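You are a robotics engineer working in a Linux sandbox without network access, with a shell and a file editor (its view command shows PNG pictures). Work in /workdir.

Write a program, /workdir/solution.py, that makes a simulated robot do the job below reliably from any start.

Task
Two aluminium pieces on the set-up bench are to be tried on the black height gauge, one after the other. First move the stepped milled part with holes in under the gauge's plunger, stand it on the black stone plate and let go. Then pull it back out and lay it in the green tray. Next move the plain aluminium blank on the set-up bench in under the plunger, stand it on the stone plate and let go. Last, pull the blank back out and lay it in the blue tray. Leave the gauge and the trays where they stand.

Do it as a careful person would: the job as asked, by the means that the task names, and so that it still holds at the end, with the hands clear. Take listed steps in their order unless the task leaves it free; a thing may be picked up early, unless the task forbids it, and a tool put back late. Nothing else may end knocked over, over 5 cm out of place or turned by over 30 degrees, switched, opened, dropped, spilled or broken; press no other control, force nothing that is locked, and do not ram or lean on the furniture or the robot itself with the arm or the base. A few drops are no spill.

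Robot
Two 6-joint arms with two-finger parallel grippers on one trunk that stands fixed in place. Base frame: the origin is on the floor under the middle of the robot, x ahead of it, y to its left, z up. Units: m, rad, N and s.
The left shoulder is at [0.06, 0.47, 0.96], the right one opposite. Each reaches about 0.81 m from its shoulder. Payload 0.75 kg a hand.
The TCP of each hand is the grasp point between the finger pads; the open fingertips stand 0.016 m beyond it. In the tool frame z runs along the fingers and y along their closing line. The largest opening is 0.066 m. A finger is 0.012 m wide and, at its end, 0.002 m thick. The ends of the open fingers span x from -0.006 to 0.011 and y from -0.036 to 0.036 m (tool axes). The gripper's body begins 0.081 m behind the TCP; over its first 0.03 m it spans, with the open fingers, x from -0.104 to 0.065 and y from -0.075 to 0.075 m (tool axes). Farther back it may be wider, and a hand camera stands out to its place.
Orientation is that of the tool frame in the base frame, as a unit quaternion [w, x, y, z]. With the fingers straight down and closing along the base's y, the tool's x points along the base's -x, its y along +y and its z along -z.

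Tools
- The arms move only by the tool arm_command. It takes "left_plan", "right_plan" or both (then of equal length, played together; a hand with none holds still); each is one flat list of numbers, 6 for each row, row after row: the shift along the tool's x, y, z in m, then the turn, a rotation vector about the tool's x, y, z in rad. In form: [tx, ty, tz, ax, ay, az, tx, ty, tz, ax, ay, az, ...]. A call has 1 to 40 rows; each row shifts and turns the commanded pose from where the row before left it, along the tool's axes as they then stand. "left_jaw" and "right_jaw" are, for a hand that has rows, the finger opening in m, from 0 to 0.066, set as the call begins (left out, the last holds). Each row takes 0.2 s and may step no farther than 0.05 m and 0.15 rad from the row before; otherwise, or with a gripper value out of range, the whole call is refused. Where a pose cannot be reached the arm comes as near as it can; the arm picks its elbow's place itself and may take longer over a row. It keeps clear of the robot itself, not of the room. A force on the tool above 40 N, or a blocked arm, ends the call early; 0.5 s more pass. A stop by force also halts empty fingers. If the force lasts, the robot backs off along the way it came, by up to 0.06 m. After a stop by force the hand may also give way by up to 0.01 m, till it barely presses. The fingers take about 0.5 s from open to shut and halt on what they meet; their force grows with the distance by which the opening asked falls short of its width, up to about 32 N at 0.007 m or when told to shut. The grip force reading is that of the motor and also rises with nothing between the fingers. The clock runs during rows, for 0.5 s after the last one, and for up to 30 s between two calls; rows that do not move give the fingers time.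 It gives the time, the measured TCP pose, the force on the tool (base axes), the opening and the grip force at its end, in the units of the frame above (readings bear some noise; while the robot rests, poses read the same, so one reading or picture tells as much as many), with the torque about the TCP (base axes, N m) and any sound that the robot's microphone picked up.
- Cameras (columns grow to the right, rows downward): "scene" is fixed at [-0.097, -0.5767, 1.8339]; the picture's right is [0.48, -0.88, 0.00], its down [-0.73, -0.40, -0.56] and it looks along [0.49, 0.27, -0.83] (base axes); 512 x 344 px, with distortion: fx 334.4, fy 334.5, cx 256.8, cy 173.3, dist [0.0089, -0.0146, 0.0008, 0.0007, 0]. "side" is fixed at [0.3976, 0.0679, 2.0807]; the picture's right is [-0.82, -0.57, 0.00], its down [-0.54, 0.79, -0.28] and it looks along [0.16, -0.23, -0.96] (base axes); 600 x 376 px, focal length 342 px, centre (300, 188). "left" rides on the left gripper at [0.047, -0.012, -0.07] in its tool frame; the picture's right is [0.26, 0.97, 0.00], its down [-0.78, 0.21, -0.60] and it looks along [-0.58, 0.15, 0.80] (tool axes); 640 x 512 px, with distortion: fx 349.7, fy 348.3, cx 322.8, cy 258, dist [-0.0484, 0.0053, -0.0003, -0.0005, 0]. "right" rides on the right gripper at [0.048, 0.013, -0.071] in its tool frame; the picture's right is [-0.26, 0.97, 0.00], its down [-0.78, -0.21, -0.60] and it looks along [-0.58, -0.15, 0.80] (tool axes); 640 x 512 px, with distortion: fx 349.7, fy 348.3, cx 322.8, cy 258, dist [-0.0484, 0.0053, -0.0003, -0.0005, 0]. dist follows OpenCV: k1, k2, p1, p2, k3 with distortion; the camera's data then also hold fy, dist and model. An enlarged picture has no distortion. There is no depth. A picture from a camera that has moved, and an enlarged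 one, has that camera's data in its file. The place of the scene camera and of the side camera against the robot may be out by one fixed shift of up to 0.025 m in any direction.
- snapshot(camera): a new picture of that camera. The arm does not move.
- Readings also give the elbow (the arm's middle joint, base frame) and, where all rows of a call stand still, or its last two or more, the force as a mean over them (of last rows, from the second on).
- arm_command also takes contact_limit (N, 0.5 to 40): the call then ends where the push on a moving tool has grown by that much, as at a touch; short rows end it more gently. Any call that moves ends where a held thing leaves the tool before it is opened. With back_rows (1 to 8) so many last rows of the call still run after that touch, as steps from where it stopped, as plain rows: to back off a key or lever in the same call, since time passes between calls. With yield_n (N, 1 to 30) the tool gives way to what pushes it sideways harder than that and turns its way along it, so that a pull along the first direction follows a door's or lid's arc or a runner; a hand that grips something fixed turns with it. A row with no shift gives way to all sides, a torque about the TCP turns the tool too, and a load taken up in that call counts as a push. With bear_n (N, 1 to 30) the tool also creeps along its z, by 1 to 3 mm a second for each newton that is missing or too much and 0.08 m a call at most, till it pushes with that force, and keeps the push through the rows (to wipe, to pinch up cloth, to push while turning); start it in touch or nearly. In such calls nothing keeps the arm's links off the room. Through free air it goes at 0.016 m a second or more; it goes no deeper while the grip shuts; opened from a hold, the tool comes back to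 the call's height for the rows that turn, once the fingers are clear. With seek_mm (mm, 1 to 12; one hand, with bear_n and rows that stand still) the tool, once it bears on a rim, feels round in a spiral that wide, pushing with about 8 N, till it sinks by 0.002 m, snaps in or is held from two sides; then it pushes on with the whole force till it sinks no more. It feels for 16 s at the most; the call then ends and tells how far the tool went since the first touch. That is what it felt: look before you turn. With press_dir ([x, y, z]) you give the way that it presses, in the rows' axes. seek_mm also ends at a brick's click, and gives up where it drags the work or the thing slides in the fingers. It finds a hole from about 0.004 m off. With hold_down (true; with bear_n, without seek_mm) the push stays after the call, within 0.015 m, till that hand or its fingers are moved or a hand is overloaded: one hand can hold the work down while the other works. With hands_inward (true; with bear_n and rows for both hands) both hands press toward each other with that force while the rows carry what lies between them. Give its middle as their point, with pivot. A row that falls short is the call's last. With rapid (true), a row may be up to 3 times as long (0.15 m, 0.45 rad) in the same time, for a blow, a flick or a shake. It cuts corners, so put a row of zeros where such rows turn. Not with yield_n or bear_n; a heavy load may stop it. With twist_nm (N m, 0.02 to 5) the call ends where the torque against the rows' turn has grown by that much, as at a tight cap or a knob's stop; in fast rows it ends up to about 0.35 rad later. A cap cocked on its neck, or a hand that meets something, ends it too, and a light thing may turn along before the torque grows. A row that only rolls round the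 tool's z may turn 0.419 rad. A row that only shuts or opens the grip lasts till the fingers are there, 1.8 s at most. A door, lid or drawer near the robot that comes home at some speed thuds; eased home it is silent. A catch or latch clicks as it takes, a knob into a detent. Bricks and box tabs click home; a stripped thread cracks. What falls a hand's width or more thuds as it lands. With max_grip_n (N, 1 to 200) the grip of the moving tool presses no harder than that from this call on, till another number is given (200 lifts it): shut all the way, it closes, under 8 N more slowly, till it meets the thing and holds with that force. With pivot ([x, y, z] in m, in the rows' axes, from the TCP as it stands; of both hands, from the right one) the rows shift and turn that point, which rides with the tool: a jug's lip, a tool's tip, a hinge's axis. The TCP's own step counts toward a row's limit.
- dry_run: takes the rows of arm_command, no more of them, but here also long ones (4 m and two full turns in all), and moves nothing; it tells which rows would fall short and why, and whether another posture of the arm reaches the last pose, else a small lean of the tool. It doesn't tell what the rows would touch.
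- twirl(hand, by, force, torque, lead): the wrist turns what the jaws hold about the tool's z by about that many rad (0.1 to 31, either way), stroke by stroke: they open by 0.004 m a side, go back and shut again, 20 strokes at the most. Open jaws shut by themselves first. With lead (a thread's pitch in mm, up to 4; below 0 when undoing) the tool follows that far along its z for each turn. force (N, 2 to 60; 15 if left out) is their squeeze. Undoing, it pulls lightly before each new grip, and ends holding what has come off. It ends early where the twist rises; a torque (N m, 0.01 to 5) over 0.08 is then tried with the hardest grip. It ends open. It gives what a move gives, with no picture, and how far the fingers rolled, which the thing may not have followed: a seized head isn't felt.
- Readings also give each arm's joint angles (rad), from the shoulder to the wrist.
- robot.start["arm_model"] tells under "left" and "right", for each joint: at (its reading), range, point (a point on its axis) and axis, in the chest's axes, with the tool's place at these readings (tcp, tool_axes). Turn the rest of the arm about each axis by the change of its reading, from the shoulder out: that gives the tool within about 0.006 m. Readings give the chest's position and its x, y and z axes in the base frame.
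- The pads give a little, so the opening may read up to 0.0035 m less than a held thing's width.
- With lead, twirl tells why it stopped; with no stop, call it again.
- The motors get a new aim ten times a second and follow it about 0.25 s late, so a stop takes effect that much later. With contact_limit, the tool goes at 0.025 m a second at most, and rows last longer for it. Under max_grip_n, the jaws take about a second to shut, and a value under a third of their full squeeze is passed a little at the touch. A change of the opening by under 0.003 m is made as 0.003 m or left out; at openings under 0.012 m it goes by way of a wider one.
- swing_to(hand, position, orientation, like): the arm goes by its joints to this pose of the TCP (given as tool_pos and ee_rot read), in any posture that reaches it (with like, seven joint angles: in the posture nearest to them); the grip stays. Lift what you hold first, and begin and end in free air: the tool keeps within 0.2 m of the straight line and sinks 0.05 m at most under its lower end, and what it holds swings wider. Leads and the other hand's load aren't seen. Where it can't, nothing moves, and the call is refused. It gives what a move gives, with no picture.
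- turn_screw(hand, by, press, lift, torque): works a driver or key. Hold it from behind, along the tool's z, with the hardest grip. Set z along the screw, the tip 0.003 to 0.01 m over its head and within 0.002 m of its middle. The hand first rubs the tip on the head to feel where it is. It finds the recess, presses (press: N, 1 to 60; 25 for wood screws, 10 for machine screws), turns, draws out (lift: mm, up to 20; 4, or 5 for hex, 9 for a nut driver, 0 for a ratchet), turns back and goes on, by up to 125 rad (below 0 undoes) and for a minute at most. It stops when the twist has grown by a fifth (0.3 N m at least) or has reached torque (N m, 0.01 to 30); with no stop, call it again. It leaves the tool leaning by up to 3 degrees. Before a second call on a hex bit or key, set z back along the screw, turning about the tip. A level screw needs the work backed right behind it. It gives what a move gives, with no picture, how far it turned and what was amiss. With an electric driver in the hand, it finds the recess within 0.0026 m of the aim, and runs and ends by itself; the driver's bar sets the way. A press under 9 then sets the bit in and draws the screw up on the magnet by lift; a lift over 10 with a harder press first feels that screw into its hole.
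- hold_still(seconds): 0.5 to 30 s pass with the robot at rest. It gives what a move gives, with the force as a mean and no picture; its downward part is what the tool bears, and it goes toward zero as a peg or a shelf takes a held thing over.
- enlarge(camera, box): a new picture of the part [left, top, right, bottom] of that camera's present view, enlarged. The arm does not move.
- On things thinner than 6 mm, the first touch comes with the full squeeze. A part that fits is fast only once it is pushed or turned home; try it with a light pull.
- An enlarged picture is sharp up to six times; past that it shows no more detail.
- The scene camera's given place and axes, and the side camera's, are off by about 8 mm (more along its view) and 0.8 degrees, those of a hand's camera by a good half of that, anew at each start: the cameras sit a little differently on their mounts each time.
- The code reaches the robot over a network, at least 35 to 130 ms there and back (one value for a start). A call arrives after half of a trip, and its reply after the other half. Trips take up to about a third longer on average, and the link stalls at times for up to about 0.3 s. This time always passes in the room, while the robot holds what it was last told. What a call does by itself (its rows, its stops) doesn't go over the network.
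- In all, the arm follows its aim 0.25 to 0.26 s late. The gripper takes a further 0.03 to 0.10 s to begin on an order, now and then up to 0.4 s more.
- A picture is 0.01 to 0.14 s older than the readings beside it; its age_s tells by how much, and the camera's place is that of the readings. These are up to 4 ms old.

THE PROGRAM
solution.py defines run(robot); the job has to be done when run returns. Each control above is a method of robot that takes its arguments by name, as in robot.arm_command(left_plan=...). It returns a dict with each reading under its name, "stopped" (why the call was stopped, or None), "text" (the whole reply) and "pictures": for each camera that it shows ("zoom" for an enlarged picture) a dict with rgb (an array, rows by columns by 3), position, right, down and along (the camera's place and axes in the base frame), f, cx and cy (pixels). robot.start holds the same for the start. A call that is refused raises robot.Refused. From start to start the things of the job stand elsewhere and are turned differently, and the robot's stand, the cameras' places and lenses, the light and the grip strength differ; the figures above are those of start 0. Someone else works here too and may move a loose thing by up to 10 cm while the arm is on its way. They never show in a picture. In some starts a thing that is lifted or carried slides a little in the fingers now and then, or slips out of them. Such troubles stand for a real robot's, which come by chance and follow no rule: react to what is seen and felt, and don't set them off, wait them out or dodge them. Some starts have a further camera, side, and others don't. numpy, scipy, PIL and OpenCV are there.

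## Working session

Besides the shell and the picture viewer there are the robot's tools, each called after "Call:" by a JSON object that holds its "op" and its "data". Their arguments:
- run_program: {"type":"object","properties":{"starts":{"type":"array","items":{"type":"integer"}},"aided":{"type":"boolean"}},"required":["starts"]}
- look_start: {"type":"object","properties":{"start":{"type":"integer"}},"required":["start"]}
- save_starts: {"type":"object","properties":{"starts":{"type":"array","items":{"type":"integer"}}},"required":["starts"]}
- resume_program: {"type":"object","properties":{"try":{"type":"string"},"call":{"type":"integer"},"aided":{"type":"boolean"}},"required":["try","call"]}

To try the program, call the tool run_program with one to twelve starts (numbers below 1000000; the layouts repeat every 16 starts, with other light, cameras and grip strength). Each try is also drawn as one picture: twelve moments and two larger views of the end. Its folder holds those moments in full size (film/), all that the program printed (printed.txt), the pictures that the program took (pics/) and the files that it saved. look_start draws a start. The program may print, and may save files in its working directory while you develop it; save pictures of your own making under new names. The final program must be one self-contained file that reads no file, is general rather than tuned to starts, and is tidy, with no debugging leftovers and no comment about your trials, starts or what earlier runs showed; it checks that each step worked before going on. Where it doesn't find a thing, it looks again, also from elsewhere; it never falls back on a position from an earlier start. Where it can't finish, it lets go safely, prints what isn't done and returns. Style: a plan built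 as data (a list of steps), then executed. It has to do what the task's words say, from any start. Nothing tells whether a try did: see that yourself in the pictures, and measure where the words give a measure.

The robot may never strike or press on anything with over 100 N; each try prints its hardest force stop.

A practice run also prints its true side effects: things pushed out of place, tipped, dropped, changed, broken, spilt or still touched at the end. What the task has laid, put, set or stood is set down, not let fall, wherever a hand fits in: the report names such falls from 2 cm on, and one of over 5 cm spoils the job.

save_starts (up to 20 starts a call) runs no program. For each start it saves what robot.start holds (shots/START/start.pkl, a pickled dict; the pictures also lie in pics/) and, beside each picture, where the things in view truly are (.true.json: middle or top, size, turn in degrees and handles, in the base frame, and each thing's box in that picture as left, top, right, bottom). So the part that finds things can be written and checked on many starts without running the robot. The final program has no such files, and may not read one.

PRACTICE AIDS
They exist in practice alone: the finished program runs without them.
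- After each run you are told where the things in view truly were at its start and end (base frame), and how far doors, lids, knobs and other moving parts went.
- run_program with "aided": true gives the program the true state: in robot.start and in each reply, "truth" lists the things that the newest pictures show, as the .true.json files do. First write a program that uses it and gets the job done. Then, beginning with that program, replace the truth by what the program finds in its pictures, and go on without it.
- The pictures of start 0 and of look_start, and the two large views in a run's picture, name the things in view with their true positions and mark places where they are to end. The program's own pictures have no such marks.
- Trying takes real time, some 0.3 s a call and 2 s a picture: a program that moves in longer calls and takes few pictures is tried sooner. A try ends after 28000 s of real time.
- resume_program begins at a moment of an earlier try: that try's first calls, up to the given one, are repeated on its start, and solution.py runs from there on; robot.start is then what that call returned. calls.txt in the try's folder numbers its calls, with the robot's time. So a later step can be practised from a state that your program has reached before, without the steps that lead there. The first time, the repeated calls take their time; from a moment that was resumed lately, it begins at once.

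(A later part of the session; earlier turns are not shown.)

```bash
cd /workdir; cat src/e_arm.py src/f_plan.py
```

```text
# --------------------------------------------------------------------------
# Moving an arm
# --------------------------------------------------------------------------

class Setback(Exception):
    """Something did not go as planned; the step may be tried again."""


Held = namedtuple("Held", "body hold width")  # hold is the tool's pose in the body's frame


def friction(joints):
    """How far each joint's aim has to lead it to make it go backward (first row) and forward (second row)."""
    lifting = 0.03 + 0.03 * np.sin(joints[1])
    return np.array([[-0.003, -lifting, -0.014, -0.004, -0.006, -0.003], [0.003, -0.002, 0.004, 0.005, 0.004, 0.003]])


class Arm:
    """An arm with its hand and camera. Joints are as they read; poses are where the tool truly is."""

    LOW = np.array([-1.5, -0.6, 0.25, -2.5, 0.17, -2.8])
    HIGH = np.array([1.5, 1.5, 2.45, 2.5, 2.1, 2.8])
    LEVERS = np.array([0.7, 0.6, 0.45, 0.2, 0.2, 0.2])
    OFFSET_DOUBT = np.array([1.6, 1.0, 1.5, 4.0, 2.0, 3.0]) * DEGREE
    LOCAL_DOUBT = np.array([0.0025] * 3 + [0.009] * 3)

    def __init__(self, robot, side, chart):
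        self.robot, self.side, self.map = robot, side, chart
        self.chain = Chain(robot.start["arm_model"][side], np.array(robot.start["chest position"]))
        self.read(robot.start)
        self.aim = self.last_look = self.chain.pose(self.joints)
        self.bias = np.zeros((2, 6))  # what the joints need beyond friction()
        self.errors = np.zeros(12)  # offsets of the joints, then a nudge of the tool that holds only nearby
        self.mount = self.given_mount = inverse(self.aim) @ camera_pose(robot.start["pictures"][side])
        self.mount_quality = 0.0
        self.held = None
        self.points = hand_points(side)
        chart.loosen(self, np.r_[self.OFFSET_DOUBT, self.LOCAL_DOUBT])

    def read(self, reply):
        rotation = Rotation.from_quat(np.roll(reply[self.side + "_ee_rot"], -1)).as_matrix()
        self.joints = self.chain.joints(frame(rotation, reply[self.side + "_tool_pos"]))
        self.gap = reply[self.side + "_finger_gap"]

    def pose_at(self, joints, errors=None):
        errors = self.errors if errors is None else errors
        return nudged(self.chain.pose(joints + errors[:6]), errors[6:])

    @property
    def pose(self):
        return self.pose_at(self.joints)

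    def distance(self, points):
        return np.linalg.norm((points - self.chain.shoulder)[..., :2], axis=-1)

    def joints_for(self, poses, least_bend=0.27):
        """Joints for the poses; out of reach, those that come nearest."""
        return self.chain.joints(nudged(poses, -self.errors[6:]), least_bend + self.errors[2]) - self.errors[:6]

    def effort(self, poses, least_bend=0.1):
        """A cost that grows as the elbow or the wrist straightens, and is infinite beyond the joints' limits."""
        joints = self.joints_for(poses, least_bend)
        cost = (np.maximum(0.75 - joints[..., 2], 0) / 0.35) ** 2 + (np.maximum(0.5 - joints[..., 4], 0) / 0.25) ** 2
        return np.where(((joints > self.LOW) & (joints < self.HIGH)).all(-1), cost, np.inf)

    def slopes(self):
        camera = self.pose @ self.mount
        return np.column_stack([difference(self.pose_at(self.joints, self.errors + step) @ self.mount, camera)
                                for step in np.eye(12) * 1e-5]) / 1e-5

    def adjust(self, change):
        self.errors = self.errors + change

    def view(self):
        """A picture from the hand. The fingers in it show how the camera sits on the hand, and are then covered."""
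        picture = self.robot.snapshot(camera=self.side)["pictures"][self.side]
        reading = camera_pose(picture) @ inverse(self.given_mount)
        keep = np.exp(-separation(reading, self.last_look) / 0.2)
        self.joints, self.last_look = self.chain.joints(reading), reading
        self.errors[6:] *= keep
        self.map.loosen(self, np.r_[[0.0005] * 6, self.LOCAL_DOUBT * np.sqrt(1 - keep ** 2)], np.repeat([1.0, keep], 6))
        if self.mount_quality < 0.85:
            prior = np.diag(np.repeat([0.003, 0.006, 1e-6], 3) ** 2)
            fingers = {seen_fingers(self.side, self.gap): frame()}
            fit = find_camera(View(picture, self, self.given_mount), prior, fingers)
            if fit.overall > self.mount_quality:
                self.mount, self.mount_quality = fit.camera, fit.overall
        view = View(picture, self, self.pose @ self.mount, 0.625)
        for side in (1, -1):
            view.cover(apply(self.pose, finger_corners(self.gap, side)))
        return view

    def send(self, aims, **options):
        """Command the arm through the poses, in rows that are short enough."""
        rows = []
        for aim in aims:
            for pose in straight(self.aim, aim, 0.028)[1:]:
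                step, self.aim = inverse(self.aim) @ pose, pose
                rows.append(np.r_[step[:3, 3], turn_vector(step[:3, :3])])
        for first in range(0, len(rows), 40):
            plan = np.ravel(rows[first:first + 40]).tolist()
            reply = self.robot.arm_command(**{self.side + "_plan": plan}, **options)
            self.read(reply)
            trouble = reply["stopped"] or next((key for key in reply if "reach" in key), None)
            if trouble:
                self.anchor()
                raise Setback(f"the {self.side} arm was held up: {trouble}")

    def anchor(self):
        """Set the robot's aim to where the arm stands, so that it is known."""
        self.aim = self.chain.pose(self.joints)
        orientation = np.roll(Rotation.from_matrix(self.aim[:3, :3]).as_quat(), 1).tolist()
        try:
            self.read(self.robot.swing_to(hand=self.side, position=self.aim[:3, 3].tolist(), orientation=orientation))
        except self.robot.Refused:
            pass

    def follow(self, route, pace, learn=True):
        """Go through the joints of the route, easing in and out, and lead each joint by as much as it will trail."""
        route = np.vstack([self.joints, route])
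        lengths = np.r_[0.0, np.cumsum(np.linalg.norm(np.diff(route, axis=0) * self.LEVERS, axis=1))]
        shares = (1 - np.cos(np.linspace(0, np.pi, int(1.6 * lengths[-1] / pace) + 3))) / 2
        goals = np.column_stack([np.interp(shares * lengths[-1], lengths, column) for column in route.T])
        at, run, aims = self.joints, np.zeros(6), []
        leads = self.chain.joints(self.aim) - at
        for goal in goals[1:]:
            step = np.where(np.abs(goal - at) > 0.001, goal - at, 0.0)
            run = np.where(step * run < 0, step, run + step)
            leads = np.where(run == 0, leads, np.where(run > 0, *(friction(goal) + self.bias)[::-1]))
            aims += [at + leads] * (not aims)
            at = at + step
            aims.append(at + leads)
        self.send(self.chain.pose(np.array(aims + aims[-1:])))
        if learn:
            self.bias += np.array([run < 0, run > 0]) * np.clip(at - self.joints, -0.02, 0.02)

    def settle(self, pose, tolerance=0.0015):
        """Close in on a pose that the arm has come near."""
        goal = self.joints_for(pose)
        for _ in range(4):
            if separation(self.pose, self.pose_at(goal), 0.05) < tolerance:
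                break
            self.follow(goal, 0.01)

    def line(self, pose, pace=0.015, learn=True):
        self.follow(self.joints_for(straight(self.pose, pose, 0.01)[1:]), pace, learn)

    def reach(self, pose, tolerance=0.0015):
        self.line(pose)
        self.settle(pose, tolerance)

    def jaw(self, opening, force=200.0):
        self.send([self.aim] * 4, **{self.side + "_jaw": opening}, max_grip_n=force)


# --------------------------------------------------------------------------
# Choosing grips and ways
# --------------------------------------------------------------------------

STAND_OFF = 0.075  # how far back along its fingers a hand begins an approach
Motion = namedtuple("Motion", "cost arm hold end goal")  # hold is the tool's pose in the piece's frame


def clearance(points, poses, obstacles):
    """For each pose, how far the points that it carries stay from the obstacles and from the bench."""
    moved = apply(poses, points)
    return np.min([moved[..., 2] - BENCH] + [body.distance(moved) for body in obstacles], axis=0).min(-1)


def cramp(room, wanted=0.014):
    """A cost that grows as room gets scarce."""
    return np.where(room < 0.003, np.inf, (np.maximum(wanted - room, 0) / 0.005) ** 2)


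def least(things, costs, count):
    """At most that many of the things, those of least finite cost, and their costs."""
    best = np.argsort(costs)[:min(np.isfinite(costs).sum(), count)]
    return things[best], costs[best]


def cheapest(costs, surcharge):
    """The least total of a cost and its surcharge, and its index; surcharges are worked out only as needed."""
    order = least(np.arange(len(costs)), costs, 8000)[0]
    best = np.inf, 0
    for first in range(0, len(order), 200):
        batch = order[first:first + 200]
        if costs[batch[0]] >= best[0]:
            break
        totals = costs[batch] + surcharge(batch)
        best = min(best, (totals.min(), batch[totals.argmin()]))
    return best


def pad_pose(point, heading, dip):
    """The tool's pose that has the fingers touch at the point."""
    return tool_pose(point, heading, dip) @ inverse(PAD)


def leaving_effort(arm, poses):
    """The effort of drawing the hand back along its fingers from the poses; its last part need not be exact."""
    return 0.3 * arm.effort(backed(poses, 0.025)) + 0.2 * arm.effort(backed(poses, STAND_OFF), least_bend=0.3)


def approach_effort(arm, poses):
    return arm.effort(poses) + leaving_effort(arm, poses)


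def approach_room(arm, poses, obstacles):
    return clearance(arm.points, np.array([poses, backed(poses, 0.035)]), obstacles).min(0)


def holds(arm, piece, pose, lifting, obstacles):
    """The arm's best holds of a piece at that pose, and their costs. One that is only slid may be held off centre."""
    quarters = (0, 1, 2, 3) if piece.length < OPEN - 0.009 else (0, 2)
    skews = span(-15, 15, 7.5) if lifting else [0.0]
    dips = (30, 35, 40, 45, 50, 57, 65, 73, 81, 88) if lifting else span(16, 46, 2.5)
    quarter, skew, dip, back = combinations(quarters, skews, dips, span(0.0, 0.033, 0.0055))
    across = quarter % 2 == 1
    points = UP * (piece.height - 0.011) - back[:, None] * level(quarter * np.pi / 2)
    grips = pad_pose(points, quarter * np.pi / 2 + skew * DEGREE, dip * DEGREE)
    costs = (skew / 9) ** 2 + across + (back / (0.007 if lifting else 0.014)) ** 2 + ((dip - 55) / 50) ** 2
    costs += approach_effort(arm, pose @ grips)
    costs[(back > np.where(across, piece.width, piece.length) / 2 - 0.005) | (across & (skew != 0))] = np.inf
    grips, costs = least(grips, costs, 400)
    return least(grips, costs + cramp(approach_room(arm, pose @ grips, obstacles)), 90)


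def plan_motion(arm, piece, pose, goals, goal_costs, lifting, obstacles):
    """The arm's best way to bring a piece from pose to one of the goals, or None. Lifted, it may land a bit tilted."""
    grips, grip_costs = holds(arm, piece, pose, lifting, obstacles)
    goals = np.concatenate([goals, goals @ upright(np.zeros(3), np.pi)])
    tilts = np.array([0.0, -5.0, 5.0, -10.0, 10.0] if lifting else [0.0])
    ends = goals[:, None, None] @ grips @ (PAD @ frame(turn(LEFT, tilts * DEGREE)) @ inverse(PAD))[:, None]
    yawing = wrapped(bearing(goals[..., 0]) - bearing(pose[:, 0]))
    rolling = arm.joints_for(ends)[..., 3] - arm.joints_for(pose @ grips)[..., 3]
    costs = np.tile(goal_costs, 2)[:, None, None] + (tilts[:, None] / 7) ** 2 + grip_costs + arm.effort(ends)
    costs += (yawing[:, None, None] ** 2 + (rolling / 1.5) ** 4) * (0.2 if lifting else 2.0)
    ends = ends.reshape(-1, 4, 4)
    cost, best = cheapest(costs.ravel(), lambda batch: (
        leaving_effort(arm, ends[batch]) + cramp(approach_room(arm, ends[batch], obstacles))))
    if np.isinf(cost):
        return None
    goal, _, grip = np.unravel_index(best, costs.shape)
    return Motion(cost, arm, grips[grip], ends[best], goals[goal])


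def free_goals(piece, goals, costs, obstacles):
    """The best of the goals where the piece has room to stand, and their costs."""
    points = np.maximum(piece.points, (-1.0, -1.0, 0.016))
    return least(goals, costs + cramp(clearance(points, goals, obstacles)), 300)


def carrying_way(arm, points, start, end, obstacles):
    """Joints from above start to above end that keep the points low but clear; None if there is no such way.

    The way bows toward the robot to pass what is tall, and dips the hand to keep the wrist from straightening.
    """
    lifts, line = span(0.012, 0.08, 0.004), straight(start, end, 0.012)
    steps = np.arange(len(line))
    middle = np.sin(steps / steps[-1] * np.pi).clip(0) ** 0.6
    best = np.inf, None
    for extra, bow, dip in sorted((20 * bow + dip / 15, bow, dip) for bow in span(0, 0.1, 0.02) for dip in (0, 9, 18)):
        if extra >= best[0]:
            break
        way = shifted(line @ frame(turn(LEFT, dip * DEGREE * middle)), -np.outer(middle, AHEAD * bow))
        joints = arm.joints_for(shifted(way[:, None], np.outer(lifts, UP)))
        poses = arm.pose_at(joints)
        room = np.minimum(clearance(points, poses, obstacles), 0.019)
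        lowest = (room >= room.max(1, keepdims=True) - 0.002).argmax(1)
        chosen = steps, (lowest - 2 * (np.abs(steps[:, None] - steps) - 1).clip(0)).max(1)
        cost = extra + cramp(room[chosen].min(), 0.017) + 0.5 * arm.effort(poses[chosen]).mean()
        if cost < best[0]:
            best = cost, joints[chosen]
    return best[1]


def drawn_back(arm, joints):
    """Joints that have the hand steeper, higher and nearer the shoulder."""
    pose = arm.pose_at(joints)
    position = pose[:3, 3] + UP * 0.06 - 0.08 * level(joints[0])
    heading = joints[0] + 0.6 * wrapped(bearing(pose[:, 1]) - np.pi / 2 - joints[0])
    return arm.joints_for(tool_pose(position, heading, 60 * DEGREE), least_bend=0.5)


def resting(arm):
    return arm.chain.joints(tool_pose(arm.chain.shoulder + (0.3, 0.0, 0.15), 0.0, 75 * DEGREE))


def leg(arm, start, end):
    """Joints from start to end, with the hand going straight where the arm can do that smoothly."""
    joints = arm.joints_for(straight(arm.pose_at(start), arm.pose_at(end), 0.01))
    smooth = np.abs(np.diff(joints, axis=0)).max() < 0.25 and joints[:, 4].min() > arm.LOW[4]
    return joints if smooth else np.linspace(start, end, 30)


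def travelling_way(arm, goal, obstacles):
    """Joints on a way to the goal for an empty hand, with as few detours as leave room enough."""
    leave, enter = drawn_back(arm, arm.joints), drawn_back(arm, goal)
    wanted = min(0.028, clearance(arm.points, arm.pose_at(np.array([arm.joints, goal])), obstacles).min() - 0.003)
    best = -np.inf, None
    for stops in ([], [leave], [enter], [leave, enter], [leave, drawn_back(arm, leave), drawn_back(arm, enter), enter],
                  [leave, resting(arm), enter]):
        route = np.vstack([leg(arm, start, end) for start, end in zip([arm.joints, *stops], [*stops, goal])])
        room = clearance(arm.points, arm.pose_at(route), obstacles).min()
        if room >= wanted:
            return route
        best = max(best, (room, route), key=lambda way: way[0])
    if best[0] < 0.008:
        raise Setback(f"there is no free way for the {arm.side} hand")
    return best[1]


def viewpoint(arm, point, distance, obstacles):
    """Joints from which the hand's camera has the point in plain view, about that far ahead of the fingers."""
    swing, dip, extra = combinations((0, -12, 12, -25, 25), span(35, 75, 5), span(0.0, 0.15, 0.025))
    poses = tool_pose(point, bearing(point - arm.chain.shoulder) + swing * DEGREE, dip * DEGREE)
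    poses = poses @ frame(position=np.outer(distance + extra, (0.22, 0.0, -1.0)))
    costs = arm.effort(poses) + (swing / 25) ** 2 + ((dip - 60) / 15) ** 2 + extra / 0.04
    cost, best = cheapest(costs, lambda batch: cramp(clearance(arm.points, poses[batch], obstacles), 0.035))
    return arm.joints_for(poses[best]) if np.isfinite(cost) else None


def plunger_hold(arm, gauge, rise, obstacles):
    """A pose that grips the plunger by its knob or, failing that, by its rod; and how thick it is there."""
    height, heading, dip = combinations((0.292, 0.135, 0.12), span(-60, 60, 4), span(2, 38, 4))
    on_rod = height < 0.2
    poses = pad_pose(gauge.place + np.outer(height, UP), heading * DEGREE, dip * DEGREE)
    poses = backed(poses, np.where(on_rod, -0.006, -0.002)[:, None])
    ends = np.array([poses, shifted(poses, UP * rise)])
    costs = approach_effort(arm, ends).mean(0) + on_rod * (5 + (heading + 40) / 10) + (dip / 40) ** 2
    cost, best = cheapest(costs, lambda batch: cramp(approach_room(arm, ends[:, batch], obstacles).min(0), 0.018))
    return (poses[best], 0.008 if on_rod[best] else 0.024) if np.isfinite(cost) else None


def plan_push(arm, piece, obstacles):
    """The first and last pose, in the piece's frame, of a push on its near side that turns it; or None."""
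    end, swing, dip = combinations((-1, 1), span(-30, 30, 10) * DEGREE, span(35, 65, 5) * DEGREE)
    shoulder = piece.local(arm.chain.shoulder)
    near = np.sign(shoulder[1])
    heading = -near * np.pi / 2 + swing
    points = np.outer(end, AHEAD) * (piece.length / 2 - 0.012) + LEFT * near * piece.width / 2 + UP * 0.024
    pushes = np.array([pad_pose(points - LEFT * near * way, heading, dip) for way in (-0.018, 0.03)])
    poses = piece.pose @ pushes
    costs = approach_effort(arm, poses[0]) + arm.effort(poses[1]) + (swing / 0.3) ** 2 + end * shoulder[0] / 0.03
    cost, best = cheapest(costs, lambda batch: cramp(approach_room(arm, poses[:, batch], obstacles).min(0)))
    return pushes[:, best] if np.isfinite(cost) else None
```

```bash
cd /workdir; cat src/g_job.py src/z_dev.py
```

```text
# --------------------------------------------------------------------------
# The job
# --------------------------------------------------------------------------

PLUNGER_RISE = 0.024
PLATE_YAWS = span(-15, 105, 7.5) * DEGREE
STRIP = np.column_stack(combinations(0.64, span(-0.8, 0.6, 0.2), BENCH))  # tiles of the bench within reach


class Job:
    """The steps of the job. Each says whether a look has shown it to be done."""

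    def __init__(self, robot):
        self.gauge = Gauge()
        self.things = {thing.name: thing for thing in (
            Tray("blue tray", 2), self.gauge, Tray("green tray", 1), milled_part(), blank())}
        self.map = Map(list(self.things.values()))
        self.cameras = [FixedCamera(robot, name, self.map) for name in ("scene", "side")
                        if name in robot.start["pictures"]]
        self.arms = self.right, self.left = [Arm(robot, side, self.map) for side in ("right", "left")]
        self.acquainted = set()

    # Steps

    def get_ready(self):
        """Swing each arm ahead by its waist alone, which takes it out of any doorway, and bring it to rest."""
        for arm in self.arms:
            arm.follow(arm.joints * (0, 1, 1, 1, 1, 1), 0.04, learn=False)
            arm.follow(resting(arm), 0.04, learn=False)
            arm.anchor()
        return True

    def survey(self):
        pictures = {}
        for thing in self.things.values():
            if thing.pose is None:
                self.find(thing, pictures)
        return True

    def stand_on_plate(self, piece, tray):
        """Stand the piece before the plunger, turned so that it can be slid in and pulled out again."""
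        self.get_bearings(self.right)
        hold = plunger_hold(self.left, self.gauge, PLUNGER_RISE, [self.gauge])
        obstacles = [self.gauge] + ([hand_body("left", hold[1], hold[0])] if hold else [])
        goals = self.plunger_goals(piece, tray)
        slides = [plan_motion(self.right, piece, start, *goals, False, obstacles)
                  for start in self.gauge.pose @ upright((-0.047, -0.04, PLATE_TOP), PLATE_YAWS)]
        yaw_costs = np.array([slide.cost if slide else 50.0 for slide in slides])
        self.carry(piece, lambda: self.plate_goals(piece, self.right, yaw_costs))
        return self.stands_on(piece, self.gauge)

    def slide_under(self, piece, tray):
        if not self.stands_on(piece, self.gauge) and not self.stand_on_plate(piece, tray):
            return False
        self.lift_plunger()
        self.slide(piece, [self.right], lambda: self.plunger_goals(piece, tray))
        self.lower_plunger(piece)
        self.look_at(self.right, piece)
        return self.is_under_plunger(piece)

    def pull_out(self, piece, tray):
        if self.stands_on(piece, self.gauge):
            arm = self.puller(tray)
            self.slide(piece, [arm], lambda: self.plate_goals(piece, arm))
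            self.look_at(arm, piece)
        return piece.distance(self.gauge.place + UP * PLUNGER_TIP) > 0.006

    def lay(self, piece, tray):
        if not self.stands_on(piece, tray):
            self.look_at(self.puller(tray), tray)
            self.carry(piece, lambda: self.tray_goals(piece, tray))
        return self.stands_on(piece, tray)

    def stand_clear(self):
        for arm in self.arms:
            self.rest(arm)
        return True

    # Where the pieces are, and where they may go

    @staticmethod
    def stands_on(piece, stand):
        if isinstance(stand, Tray):
            return stand.margin(apply(piece.pose, piece.points)).min() > 0.0
        return stand.margin(piece.place) > 0.004

    def is_under_plunger(self, piece):
        x, y, _ = np.abs(piece.local(self.gauge.place))
        return x < piece.length / 2 - 0.005 and y < piece.width / 2 - 0.005

    def puller(self, tray):
        """The arm that takes a piece from the gauge to the tray."""
        arms = [arm for arm in self.arms if arm is self.right or arm.distance(self.gauge.place) < 0.8]
        return min(arms, key=lambda arm: arm.distance(tray.place))

    def plunger_goals(self, piece, tray):
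        """Poses of the piece under the plunger, best if central and if it is easy to pull out again."""
        yaw, short = combinations(span(0, 85, 5) * DEGREE, span(0.0, piece.length / 2 - 0.012, 0.006))
        goals = self.gauge.pose @ upright(UP * PLATE_TOP - short[:, None] * level(yaw), yaw)
        pulls = [holds(self.puller(tray), piece, goal, False, [self.gauge])[1].min(initial=np.inf) for goal in goals]
        return least(goals, pulls + (short / 0.01) ** 2, len(goals))

    def plate_goals(self, piece, arm, yaw_costs=np.zeros(len(PLATE_YAWS))):
        """Poses on the plate that are clear of the plunger, toward the arm's side."""
        x, y, turns = combinations(span(-0.06, -0.02, 0.008), span(-0.05, 0.06, 0.008), range(len(PLATE_YAWS)))
        goals = self.gauge.pose @ upright(np.c_[x, y, np.full(len(x), PLATE_TOP)], PLATE_YAWS[turns])
        places = goals[:, :3, 3]
        nearer = arm.distance(self.gauge.place) - arm.distance(places)
        costs = (np.maximum(0.028 - self.gauge.margin(places), 0) / 0.009) ** 2 + ((nearer - 0.06) / 0.02) ** 2
        return free_goals(piece, goals, costs + yaw_costs[turns], self.map.placed(but=piece))

    def tray_goals(self, piece, tray):
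        x, y, yaws = combinations(span(-0.075, 0.075, 0.025), span(-0.066, 0.066, 0.022), span(0, 165, 15) * DEGREE)
        goals = tray.pose @ upright(np.c_[x, y, np.full(len(x), TRAY_FLOOR)], yaws)
        return free_goals(piece, goals, (x ** 2 + y ** 2) / 0.05 ** 2, self.map.placed(but=piece))

    def handy_goals(self, piece):
        """Poses close to where the piece is that point at a shoulder, at an easy distance from it."""
        arm = min(self.arms, key=lambda arm: arm.distance(piece.place))
        heading = bearing(piece.place - arm.chain.shoulder)
        out, swing = combinations(span(-0.03, 0.09, 0.03), span(-60, 60, 15) * DEGREE)
        places = piece.place + np.outer(out, level(heading))
        costs = (swing / (25 * DEGREE)) ** 2 + ((arm.distance(places) - 0.63) / 0.04) ** 2
        costs[self.map.floor(places) != self.map.floor(piece.place)] = np.inf
        return free_goals(piece, upright(places, heading + swing), costs, self.map.placed(but=piece))

    # Looking

    def views(self, near, pictures):
        """Views of each tile of the bench, nearest first: from the fixed cameras, and then from the hands."""
        tiles = sorted(STRIP, key=lambda tile: np.linalg.norm(tile - near))
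        for camera in self.cameras:
            for tile in tiles:
                key = camera, tile[1]
                if key not in pictures:
                    pictures[key] = camera.enlarged(tile, 0.2)
                if pictures[key]:
                    yield camera.view(pictures[key]), tile
        for tile in tiles:
            arm = min(self.arms, key=lambda arm: arm.distance(tile))
            joints = viewpoint(arm, tile, 0.3, self.obstacles(arm))
            if joints is not None:
                self.travel(arm, joints)
                yield arm.view(), tile

    def find(self, body, pictures=None):
        """Search the whole bench for a body, beginning where it was last seen, or else by the other things."""
        self.stand_clear()
        known = [body.place] if body.pose is not None else [thing.place for thing in self.map.placed()][:1]
        best, score = None, SEEN
        for view, tile in self.views((known or [STRIP.mean(0)])[0], {} if pictures is None else pictures):
            fit = self.map.search(view, body, tile, 0.16 if view.eye in self.arms else 0.14)
            if fit and fit.quality[body] - fit.strain > score:
                best, score = fit, fit.quality[body] - fit.strain
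            if score > SURE or (best and view.eye in self.arms):
                break
        if best is None:
            raise Setback(f"the {body.name} is not to be found")
        self.map.adopt(best, body)

    def look_at(self, arm, body, distance=0.14):
        """Have the arm's camera see a body: close up, then from farther off, then where a search finds it."""
        self.get_bearings(arm)
        for attempt in range(6):
            if attempt in (2, 4):
                self.map.misses[body].append(body.place)
                self.find(body)
            point = body.place + UP * (PLUNGER_TIP if body is self.gauge else 0.02)
            joints = viewpoint(arm, point, distance + 0.07 * (attempt % 2), self.obstacles(arm))
            if joints is None:
                raise Setback(f"the {body.name} is out of the {arm.side} hand's sight")
            self.travel(arm, joints)
            if self.map.sight(arm.view(), body, 0.12):
                return
        raise Setback(f"the {body.name} is not where it seemed to be")

    def get_bearings(self, arm):
        """Before an arm first goes near anything, it looks at the gauge to learn how far its readings are off."""
        if arm not in self.acquainted:
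            self.acquainted.add(arm)
            self.look_at(arm, self.gauge, 0.25)
            self.look_at(arm, self.gauge, 0.16)

    # Moving

    def obstacles(self, arm, but=None):
        """What an arm has to keep clear of. The other hand is at rest unless it holds something."""
        hands = [hand_body(other.side, other.gap, other.pose) for other in self.arms if other is not arm and other.held]
        return list(self.map.placed(but)) + hands

    def rest(self, arm):
        if not arm.held and np.abs(arm.joints - resting(arm)).max() > 0.2:
            arm.follow(travelling_way(arm, resting(arm), self.obstacles(arm)), 0.04, learn=False)

    def travel(self, arm, joints):
        self.rest(self.left if arm is self.right else self.right)
        arm.follow(travelling_way(arm, joints, self.obstacles(arm)), 0.04, learn=False)

    def come_near(self, arm, pose, body):
        """Bring the hand just short of a pose at the body, and say whether the body shows there, unmoved."""
        before = body.pose
        self.travel(arm, arm.joints_for(backed(pose, STAND_OFF)))
        arm.reach(backed(pose, 0.048), 0.004)
        view = arm.view()
        view.screens = {hand: hand.pose for hand in self.obstacles(arm) if hand not in self.map.bodies}
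        if not self.map.sight(view, body, 0.05):
            self.look_at(arm, body)
            return False
        return separation(body.pose, before) < 0.008

    @staticmethod
    def close_on(arm, pose, body, width, force):
        arm.reach(backed(pose, 0.035), 0.002)
        arm.reach(pose)
        arm.held = Held(body, inverse(body.pose) @ arm.pose, width)
        arm.jaw(0.0, force)
        if abs(arm.gap - width) > 0.0065:
            raise Setback(f"the {arm.side} hand has not got the {body.name}")

    def take(self, piece, arms, goals, lifting):
        """Look at the piece and grip it so that it can be brought to one of goals(). None if no arm can."""
        def plan():
            wanted = goals()
            motions = [plan_motion(arm, piece, piece.pose, *wanted, lifting, self.obstacles(arm, piece))
                       for arm in arms]
            return min(filter(None, motions), key=lambda motion: motion.cost, default=None)

        motion = plan()
        self.look_at(motion.arm if motion else min(arms, key=lambda arm: arm.distance(piece.place)), piece)
        for _ in range(4):
            motion = plan()
            if motion is None:
                return None
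            if self.come_near(motion.arm, piece.pose @ motion.hold, piece):
                width = piece.width if abs(motion.hold[1, 1]) > 0.7 else piece.length
                self.close_on(motion.arm, piece.pose @ motion.hold, piece, width, 200.0 if lifting else 14.0)
                return motion
        raise Setback(f"the {piece.name} does not keep its place")

    def slide(self, piece, arms, goals):
        motion = self.take(piece, arms, goals, lifting=False)
        if motion is None:
            raise Setback(f"no hand can slide the {piece.name}")
        for pose in straight(motion.arm.pose, motion.end, 0.03)[1:]:
            motion.arm.line(pose, 0.008)
        motion.arm.settle(motion.end, 0.002)
        self.set_down(motion.arm)

    def carry(self, piece, goals):
        """Carry the piece to one of goals(); where no hold serves for that, first turn it to a handier pose."""
        for _ in range(5):
            if self.lift_over(piece, goals):
                return
            if not self.lift_over(piece, lambda: self.handy_goals(piece)):
                self.nudge(piece)
        raise Setback(f"the {piece.name} cannot be turned so that a hand can carry it")

    def lift_over(self, piece, goals):
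        motion = self.take(piece, self.arms, goals, lifting=True)
        if motion is None:
            return False
        arm = motion.arm
        points = np.vstack([arm.points, apply(inverse(motion.hold), piece.points)])
        way = carrying_way(arm, points, arm.pose, motion.end, self.obstacles(arm, piece))
        if way is None:
            raise Setback(f"there is no free way for the {piece.name}")
        arm.reach(arm.pose_at(way[0]), 0.003)
        for part in np.array_split(way[1:], len(way) // 7 + 1):
            arm.follow(part, 0.016)
        arm.reach(shifted(motion.end, UP * 0.006), 0.0025)
        self.set_down(arm)
        self.look_at(arm, piece)
        return True

    def set_down(self, arm):
        """Lower the held piece onto what is under it, let go, and draw the hand back."""
        piece = arm.held.body
        pose = arm.pose @ inverse(arm.held.hold)
        place = np.r_[pose[:2, 3], self.map.floor(pose[:3, 3])]
        piece.pose = upright(place, bearing(pose[:, 0]))
        self.map.loosen(piece, (0.006, 0.006, 0.08), keep=1.0)
        arm.line(shifted(arm.pose, place - pose[:3, 3] - UP * 0.004), 0.006, learn=False)
        self.release(arm)

    @staticmethod
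    def release(arm):
        arm.jaw(OPEN)
        arm.held = None
        arm.line(backed(arm.pose, 0.03), 0.01)
        arm.line(backed(arm.pose, STAND_OFF - 0.03))

    def nudge(self, piece):
        """Push one end of a piece that lies across the arm's reach, with shut fingers, to turn it."""
        arm = min(self.arms, key=lambda arm: arm.distance(piece.place))
        push = plan_push(arm, piece, self.obstacles(arm, piece))
        if push is None:
            raise Setback(f"the {piece.name} is out of reach")
        if self.come_near(arm, piece.pose @ push[0], piece):
            arm.jaw(0.0, 10.0)
            for pose in piece.pose @ push:
                arm.reach(pose, 0.003)
            arm.line(shifted(backed(arm.pose, 0.05), UP * 0.02))
            arm.jaw(OPEN)
            self.map.loosen(piece, (0.01, 0.01, 0.3), keep=1.0)

    def lift_plunger(self):
        arm, gauge = self.left, self.gauge
        self.look_at(arm, gauge, 0.16)
        for _ in range(3):
            hold = plunger_hold(arm, gauge, PLUNGER_RISE, self.obstacles(arm))
            if hold is None:
                raise Setback("the plunger is out of the left hand's reach")
            grip = inverse(gauge.pose) @ hold[0]
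            if self.come_near(arm, hold[0], gauge):
                self.close_on(arm, gauge.pose @ grip, gauge, hold[1], 14.0)
                arm.line(shifted(arm.pose, UP * PLUNGER_RISE), 0.006)
                arm.settle(shifted(gauge.pose @ arm.held.hold, UP * PLUNGER_RISE), 0.003)
                return
        raise Setback("the gauge does not show clearly")

    def lower_plunger(self, piece=None):
        """Ease the plunger down, onto the piece if one is under it, and let go."""
        arm = self.left
        rise = PLATE_TOP + piece.height - PLUNGER_TIP if piece and self.is_under_plunger(piece) else 0.0
        arm.line(shifted(self.gauge.pose @ arm.held.hold, UP * rise), 0.005, learn=False)
        self.release(arm)

    def let_go(self):
        """Set down whatever the hands still hold."""
        for arm in self.arms:
            if not arm.held:
                continue
            if abs(arm.gap - arm.held.width) > 0.0065:
                self.release(arm)
            elif arm.held.body is self.gauge:
                self.lower_plunger()
            else:
                self.set_down(arm)


Step = namedtuple("Step", "words action things")

PLAN = [
    Step("bring the arms to rest", Job.get_ready, ()),
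    Step("find the gauge, the trays and the pieces", Job.survey, ()),
    Step("stand the milled part on the stone plate", Job.stand_on_plate, ("milled part", "green tray")),
    Step("move the milled part in under the plunger and let go", Job.slide_under, ("milled part", "green tray")),
    Step("pull the milled part back out", Job.pull_out, ("milled part", "green tray")),
    Step("lay the milled part in the green tray", Job.lay, ("milled part", "green tray")),
    Step("stand the blank on the stone plate", Job.stand_on_plate, ("blank", "blue tray")),
    Step("move the blank in under the plunger and let go", Job.slide_under, ("blank", "blue tray")),
    Step("pull the blank back out", Job.pull_out, ("blank", "blue tray")),
    Step("lay the blank in the blue tray", Job.lay, ("blank", "blue tray")),
    Step("take the hands clear", Job.stand_clear, ()),
]
TRIES = 5


def attempt(action, *arguments):
    """Run an action, and say whether it worked."""
    try:
        return action(*arguments)
    except Setback as setback:
        print("Setback:", setback)
        return False


def run(robot):
    job = Job(robot)
    for number, step in enumerate(PLAN):
        things = [job.things[name] for name in step.things]
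        for _ in range(TRIES):
            if attempt(step.action, job, *things):
                print("Done:", step.words)
                break
            attempt(job.let_go)
        else:
            attempt(job.stand_clear)
            print("Not done:", "; ".join(left.words for left in PLAN[number:-1]))
            return


import pickle as _pk, traceback as _tb
_EV=[]; _CALLS=[]; _TRUTH={}
def _ev(*a): _EV.append(f'[{len(_CALLS)}] '+' '.join(map(str,a)))
def _f(v,k=1e3): return ','.join(f'{x*k:.0f}' for x in np.ravel(v))
def _tr(r):
    for t in reversed(r.get('truth') or []): _TRUTH[t['name']]=t
class _Rec:
    def __init__(s,r): s.r=r; s.start=r.start; s.Refused=r.Refused; _tr(r.start)
    def __getattr__(s,n):
        def call(**k):
            r=getattr(s.r,n)(**k); _CALLS.append((n,k,r)); _tr(r)
            if r.get('stopped') or any('reach' in x for x in r): _ev('STOP',r['text'][:260].replace('\n',' '),{x:r[x] for x in r if 'reach' in x or 'force' in x})
            if 'sound' in r: _ev('SOUND',r['sound'])
            return r
        return call
def _wrap(cls,name,after):
    old=cls.__dict__[name]; static=isinstance(old,staticmethod); old=getattr(cls,name)
    def new(*a,**k):
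        n=len(_CALLS); r=old(*a,**k); after(r,n,*a,**k); return r
    setattr(cls,name,staticmethod(new) if static else new)
def _rel(body,M):
    t=_TRUTH.get({'blank':'aluminium blank'}.get(body.name,body.name)); g=_TRUTH.get('gauge plate')
    if not(t and g and 'centre' in t and M.bodies[1].pose is not None): return ''
    return f"true {_f(np.array(t['centre'][:2])-g['top'][:2])};{wrapped(t['yaw']+90,180):.0f} z{t['foot_top_z'][0]:.3f} tilt{t.get('tilt')}"
def _est(b,M): return f"est {_f((b.place-M.bodies[1].place)[:2])};{np.degrees(wrapped(b.yaw,np.pi)):.0f}" if M.bodies[1].pose is not None else ''
_sight=Map.sight; _FITS=[]
_wrap(Map,'learn',lambda r,n,M,fit:_FITS.append(fit))
def _s(M,view,body,radius):
    a=view.eye; rel=inverse(body.pose)@a.pose; _FITS.clear(); ok=_sight(M,view,body,radius)
    _ev('  see',a.side[0],body.name[:6],f'q{_FITS[-1].quality[body]:.2f}' if ok else 'FAIL','jump',_f((inverse(body.pose)@a.pose)[:3,3]-rel[:3,3]),_est(body,M) if isinstance(body,Piece) else '',_rel(body,M),'plunger %s'%_TRUTH['gauge plunger']['now'] if _TRUTH.get('gauge plunger',{}).get('now') else ''); return ok
Map.sight=_s
_wrap(Job,'find',lambda r,n,J,b,p=None:_ev('found',b.name,f'q{_FITS[-1].quality[b]:.2f}',_FITS[-1].view.eye.__dict__.get('name','hand'),_est(b,J.map),_rel(b,J.map)))
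_wrap(Arm,'settle',lambda r,n,a,pose,tolerance=0:_ev('    settle',a.side[0],len(_CALLS)-n,'err',_f(difference(a.pose,pose)[:3]),'bend %.2f pitch %.2f'%(a.joints[2],a.joints[4]),'F',_f(_CALLS[-1][2].get(a.side+'_wrist_force',[]),1)))
_wrap(Arm,'jaw',lambda r,n,a,o,f=0:_ev('   jaw',a.side[0],_f(a.gap),_CALLS[-1][2][a.side+'_gripper_force']))
def _tk(m,n,J,piece,arms,goals,lifting):
    dip=lambda P: np.degrees(np.arcsin(-P[2,2]))
    _ev('TAKE',piece.name,*([f"{'C' if lifting else 'S'}{m.arm.side[0]} c{m.cost:.0f} d{dip(m.hold):.0f}/{dip(m.end):.0f} h{np.degrees(wrapped(bearing(m.hold[:,2]),np.pi)):.0f} b{np.hypot(*(m.hold@PAD)[:2,3])*1e3:.0f} to {_f((m.goal[:3,3]-J.gauge.place)[:2])};{np.degrees(wrapped(bearing(m.goal[:,0]),np.pi)):.0f}"] if m else ['none']))
_wrap(Job,'take',_tk)
_wrap(Job,'nudge',lambda r,n,J,p:_ev('NUDGED'))
_print=print
def print(*a):
    _ev(*a)
    if a[0]!='Done:': _print(*a)
_run=run
def run(robot):
    try: _run(_Rec(robot))
    except Exception: _ev(_tb.format_exc()); _print(_tb.format_exc()[-600:])
    finally:
        if type(robot).__name__!='Replay':
            open('ev.txt','w').write('\n'.join(_EV)+'\n'); _pk.dump((robot.start,_CALLS),open('calls.pkl','wb'))
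```

```bash
cd /workdir; ls runs/013_start17; cut -c1-330 runs/013_start17/ev.txt
```

```text
calls.pkl
calls.txt
ev.txt
film
film.png
pics
printed.txt
solution.py
[6] Done: bring the arms to rest
[7] found blue tray q0.88 scene  
[8] found gauge q0.80 scene est 0,0;-0 
[12] found green tray q0.91 scene est -15,334;84 
[15] found milled part q0.77 side est -3,-275;-90 true -10,-275;-90 z0.854 tilt0
[15] found blank q0.70 scene est -72,-452;-52 true -73,-446;-52 z0.850 tilt0
[15] Done: find the gauge, the trays and the pieces
[17]   see r gauge q0.79 jump 4,-19,-2   
[19]   see r gauge q0.76 jump -2,2,-0   
[21]   see r milled q0.70 jump 1,-12,1 est -13,-278;-90 true -10,-275;-90 z0.854 tilt0 
[24]     settle r 1 err 1,0,3 bend 0.77 pitch 1.48 F -1,0,-8
[25]   see r milled q0.66 jump -0,-0,-1 est -13,-278;89 true -10,-275;-90 z0.854 tilt0 
[27]     settle r 1 err -1,-1,-0 bend 0.84 pitch 1.42 F 15,-2,-3
[32]     settle r 4 err -0,-0,-1 bend 0.88 pitch 1.34 F 1,-0,4
[33]    jaw r 27 30.8
[33] TAKE milled part Cr c5 d45/45 h0 b0 to -43,-36;68
[35]     settle r 1 err 0,-0,2 bend 0.85 pitch 1.38 F 23,-1,-6
[41]     settle r 1 err 1,-1,-2 bend 1.03 pitch 0.74 F 5,2,3
[43]    jaw r 66 0.0
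[47]   see r milled q0.68 jump 1,-0,0 est -43,-34;69 true -42,-34;68 z0.890 tilt0 
[47] Done: stand the milled part on the stone plate
[50]   see l gauge q0.77 jump 3,-9,-1   
[52]   see l gauge q0.78 jump 2,-0,-1   
[54]   see l gauge q0.79 jump -0,-0,-0   
[59]     settle l 3 err 0,0,1 bend 1.04 pitch 0.51 F -1,1,-8
[60]   see l gauge q0.78 jump 2,2,-2   
[61]     settle l 0 err -0,-0,1 bend 0.95 pitch 0.48 F -16,15,3
[62]     settle l 0 err -0,1,-1 bend 0.67 pitch 0.36 F -18,14,6
[63]    jaw l 6 14.7
[66] STOP t: 172.0 left_tool_pos: [0.6322, -0.0391, 0.9915] left_ee_rot: [0.649, 0.152, 0.714, -0.213] left_wrist_force: [8.7, -7.7, -0.7] left_ft_torque: [-0.31, -0.22, 0.44] left_finger_gap: 0.0056 left_gripper_force: 14.4 left_joint angles: [0.796, 0.972, 0.0, 0.85,  {'left_wrist_force': [8.7, -7.7, -0.7], 'left_gripper_force
[67] Setback: the left arm was held up: stopped in row 4 (left hand): the force on the tool passed its limit at 40 N (the readings are from after the stop); the commanded pose is now the measured one
[69]    jaw l 66 0.1
[71] Setback: there is no free way for the left hand
[71] Setback: there is no free way for the left hand
[71] Setback: there is no free way for the left hand
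[71] Setback: there is no free way for the left hand
[73] Not done: move the milled part in under the plunger and let go; pull the milled part back out; lay the milled part in the green tray; stand the blank on the stone plate; move the blank in under the plunger and let go; pull the blank back out; lay the blank in the blue tray
```

```bash
cd /workdir; cut -c1-260 runs/013_start24/ev.txt
```

```text
[6] Done: bring the arms to rest
[7] found blue tray q0.82 scene  
[16] found gauge q0.75 side est 0,0;-0 
[20] found green tray q0.86 side est -8,344;-77 
[24] found milled part q0.65 scene est 24,-273;-89 true -10,-275;-90 z0.854 tilt0
[25] found blank q0.73 side est -15,-533;-25 true -12,-535;-24 z0.850 tilt0
[25] Done: find the gauge, the trays and the pieces
[27]   see r gauge q0.79 jump 4,15,3   
[29]   see r gauge q0.75 jump 2,-0,-0   
[31]   see r milled q0.63 jump 0,-31,3 est 3,-269;-90 true -10,-275;-90 z0.854 tilt0 
[33]     settle r 0 err 1,-0,-3 bend 0.67 pitch 1.28 F -25,-3,2
[34]   see r milled q0.60 jump 2,-11,1 est -4,-272;89 true -10,-275;-90 z0.854 tilt0 
[36]     settle r 0 err 0,0,0 bend 0.85 pitch 1.22 F -22,-2,3
[37]   see r milled q0.62 jump -0,0,-0 est -3,-272;89 true -10,-275;-90 z0.854 tilt0 
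[39]     settle r 1 err 1,-0,-1 bend 0.80 pitch 1.22 F -23,-2,2
[41]     settle r 1 err 1,0,0 bend 0.74 pitch 1.17 F -8,-3,3
[42]    jaw r 28 32.8
[42] TAKE milled part Cr c10 d30/30 h-8 b0 to -45,-34;67
[44]     settle r 1 err -0,0,-1 bend 0.72 pitch 1.19 F 2,1,-11
[52]     settle r 3 err -1,1,2 bend 0.58 pitch 0.54 F 9,7,7
[54]    jaw r 66 0.0
[58]   see r milled q0.72 jump -3,-11,-2 est -49,-37;61 true -48,-37;60 z0.890 tilt0 
[58] Done: stand the milled part on the stone plate
[62]   see l gauge q0.81 jump 2,6,3   
[64]   see l gauge q0.82 jump -1,-0,-0   
[66]   see l gauge q0.82 jump -0,-0,-0   
[69]     settle l 1 err -0,1,2 bend 1.08 pitch 0.59 F -0,0,-8
[70]   see l gauge q0.80 jump -1,-2,-1   
[71]     settle l 0 err -1,0,0 bend 1.02 pitch 0.57 F -16,14,-3
[72]     settle l 0 err 0,0,-1 bend 0.81 pitch 0.53 F -17,13,-2
[73]    jaw l 24 13.1
[74]     settle l 0 err 1,-0,0 bend 0.72 pitch 0.54 F -20,17,-5
[76]   see r milled q0.73 jump -1,0,-0 est -49,-36;60 true -48,-37;60 z0.890 tilt0 plunger 0.0251
[78]     settle r 0 err -0,-2,-1 bend 1.21 pitch 0.49 F -13,-10,3
[79]   see r milled FAIL jump 0,0,0 est -49,-36;60 true 7,2;61 z0.890 tilt0 plunger 0.0253
[81]   see r milled q0.67 jump -61,28,-1 est 5,1;60 true 7,2;61 z0.890 tilt0 plunger 0.0251
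[81] TAKE milled part none
[81] Setback: no hand can slide the milled part
[83]    jaw l 66 0.0
[88]   see l gauge q0.80 jump -0,1,0   plunger 0.008
[90]     settle l 0 err -0,-0,3 bend 1.08 pitch 0.59 F -15,13,-3
[91]   see l gauge q0.76 jump -1,-1,-2   plunger 0.008
[92]     settle l 0 err -0,-0,-1 bend 1.01 pitch 0.57 F -15,12,-2
[93]     settle l 0 err 0,-1,-1 bend 0.80 pitch 0.53 F -14,12,-2
[94]    jaw l 24 12.3
[96]     settle l 1 err 1,1,2 bend 0.72 pitch 0.53 F 20,-19,-1
[99]   see r milled q0.59 jump 1,-2,-1 est 5,2;60 true 7,2;61 z0.890 tilt0 plunger 0.0385
[99] TAKE milled part none
[99] Setback: no hand can slide the milled part
[101]    jaw l 66 0.0
[107]   see l gauge q0.80 jump -0,1,1   plunger 0.008
[110]     settle l 1 err 0,-1,-1 bend 1.07 pitch 0.59 F 2,-1,6
[111]   see l gauge q0.89 jump -0,-0,-2   plunger 0.008
[112]     settle l 0 err -0,0,1 bend 1.01 pitch 0.57 F -15,13,-3
[113]     settle l 0 err -0,-1,-0 bend 0.80 pitch 0.52 F -15,13,-2
[114]    jaw l 24 12.7
[115]     settle l 0 err 2,1,-2 bend 0.71 pitch 0.53 F -17,14,-4
[118]   see r milled q0.52 jump 0,1,0 est 5,2;60 true 7,2;61 z0.890 tilt0 plunger 0.0309
[118] TAKE milled part none
[118] Setback: no hand can slide the milled part
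[120]    jaw l 66 0.0
[126]   see l gauge q0.80 jump -0,1,1   plunger 0.008
[128]     settle l 0 err -0,0,2 bend 1.07 pitch 0.59 F -15,12,-3
[129]   see l gauge q0.84 jump -0,-0,-2   plunger 0.008
[130]     settle l 0 err -0,0,0 bend 1.00 pitch 0.57 F -16,13,-3
[131]     settle l 0 err -0,-1,-0 bend 0.79 pitch 0.53 F -14,12,-2
[132]    jaw l 24 12.7
[135]     settle l 2 err 1,1,1 bend 0.70 pitch 0.54 F 4,2,-10
[138]   see r milled q0.53 jump -0,-0,-0 est 4,2;60 true 7,2;61 z0.890 tilt0 plunger 0.04
[138] TAKE milled part none
[138] Setback: no hand can slide the milled part
[140]    jaw l 66 0.0
[146]   see l gauge q0.79 jump -0,1,1   plunger 0.008
[148]     settle l 0 err -0,1,1 bend 1.08 pitch 0.59 F -15,11,-3
[149]   see l gauge q0.80 jump -0,-0,-2   plunger 0.008
[150]     settle l 0 err 0,-1,-0 bend 1.00 pitch 0.57 F -16,13,-3
[151]     settle l 0 err -0,1,-1 bend 0.80 pitch 0.52 F -17,14,-2
[152]    jaw l 24 12.6
[153]     settle l 0 err 1,-0,-1 bend 0.70 pitch 0.54 F -22,20,-5
[156]   see r milled q0.50 jump 0,0,0 est 4,2;61 true 7,2;61 z0.890 tilt0 plunger 0.0319
[156] TAKE milled part none
[156] Setback: no hand can slide the milled part
[158]    jaw l 66 0.1
[164] Not done: move the milled part in under the plunger and let go; pull the milled part back out; lay the milled part in the green tray; stand the blank on the stone plate; move the blank in under the plunger and let go; pull the blank back out; lay the bla
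```

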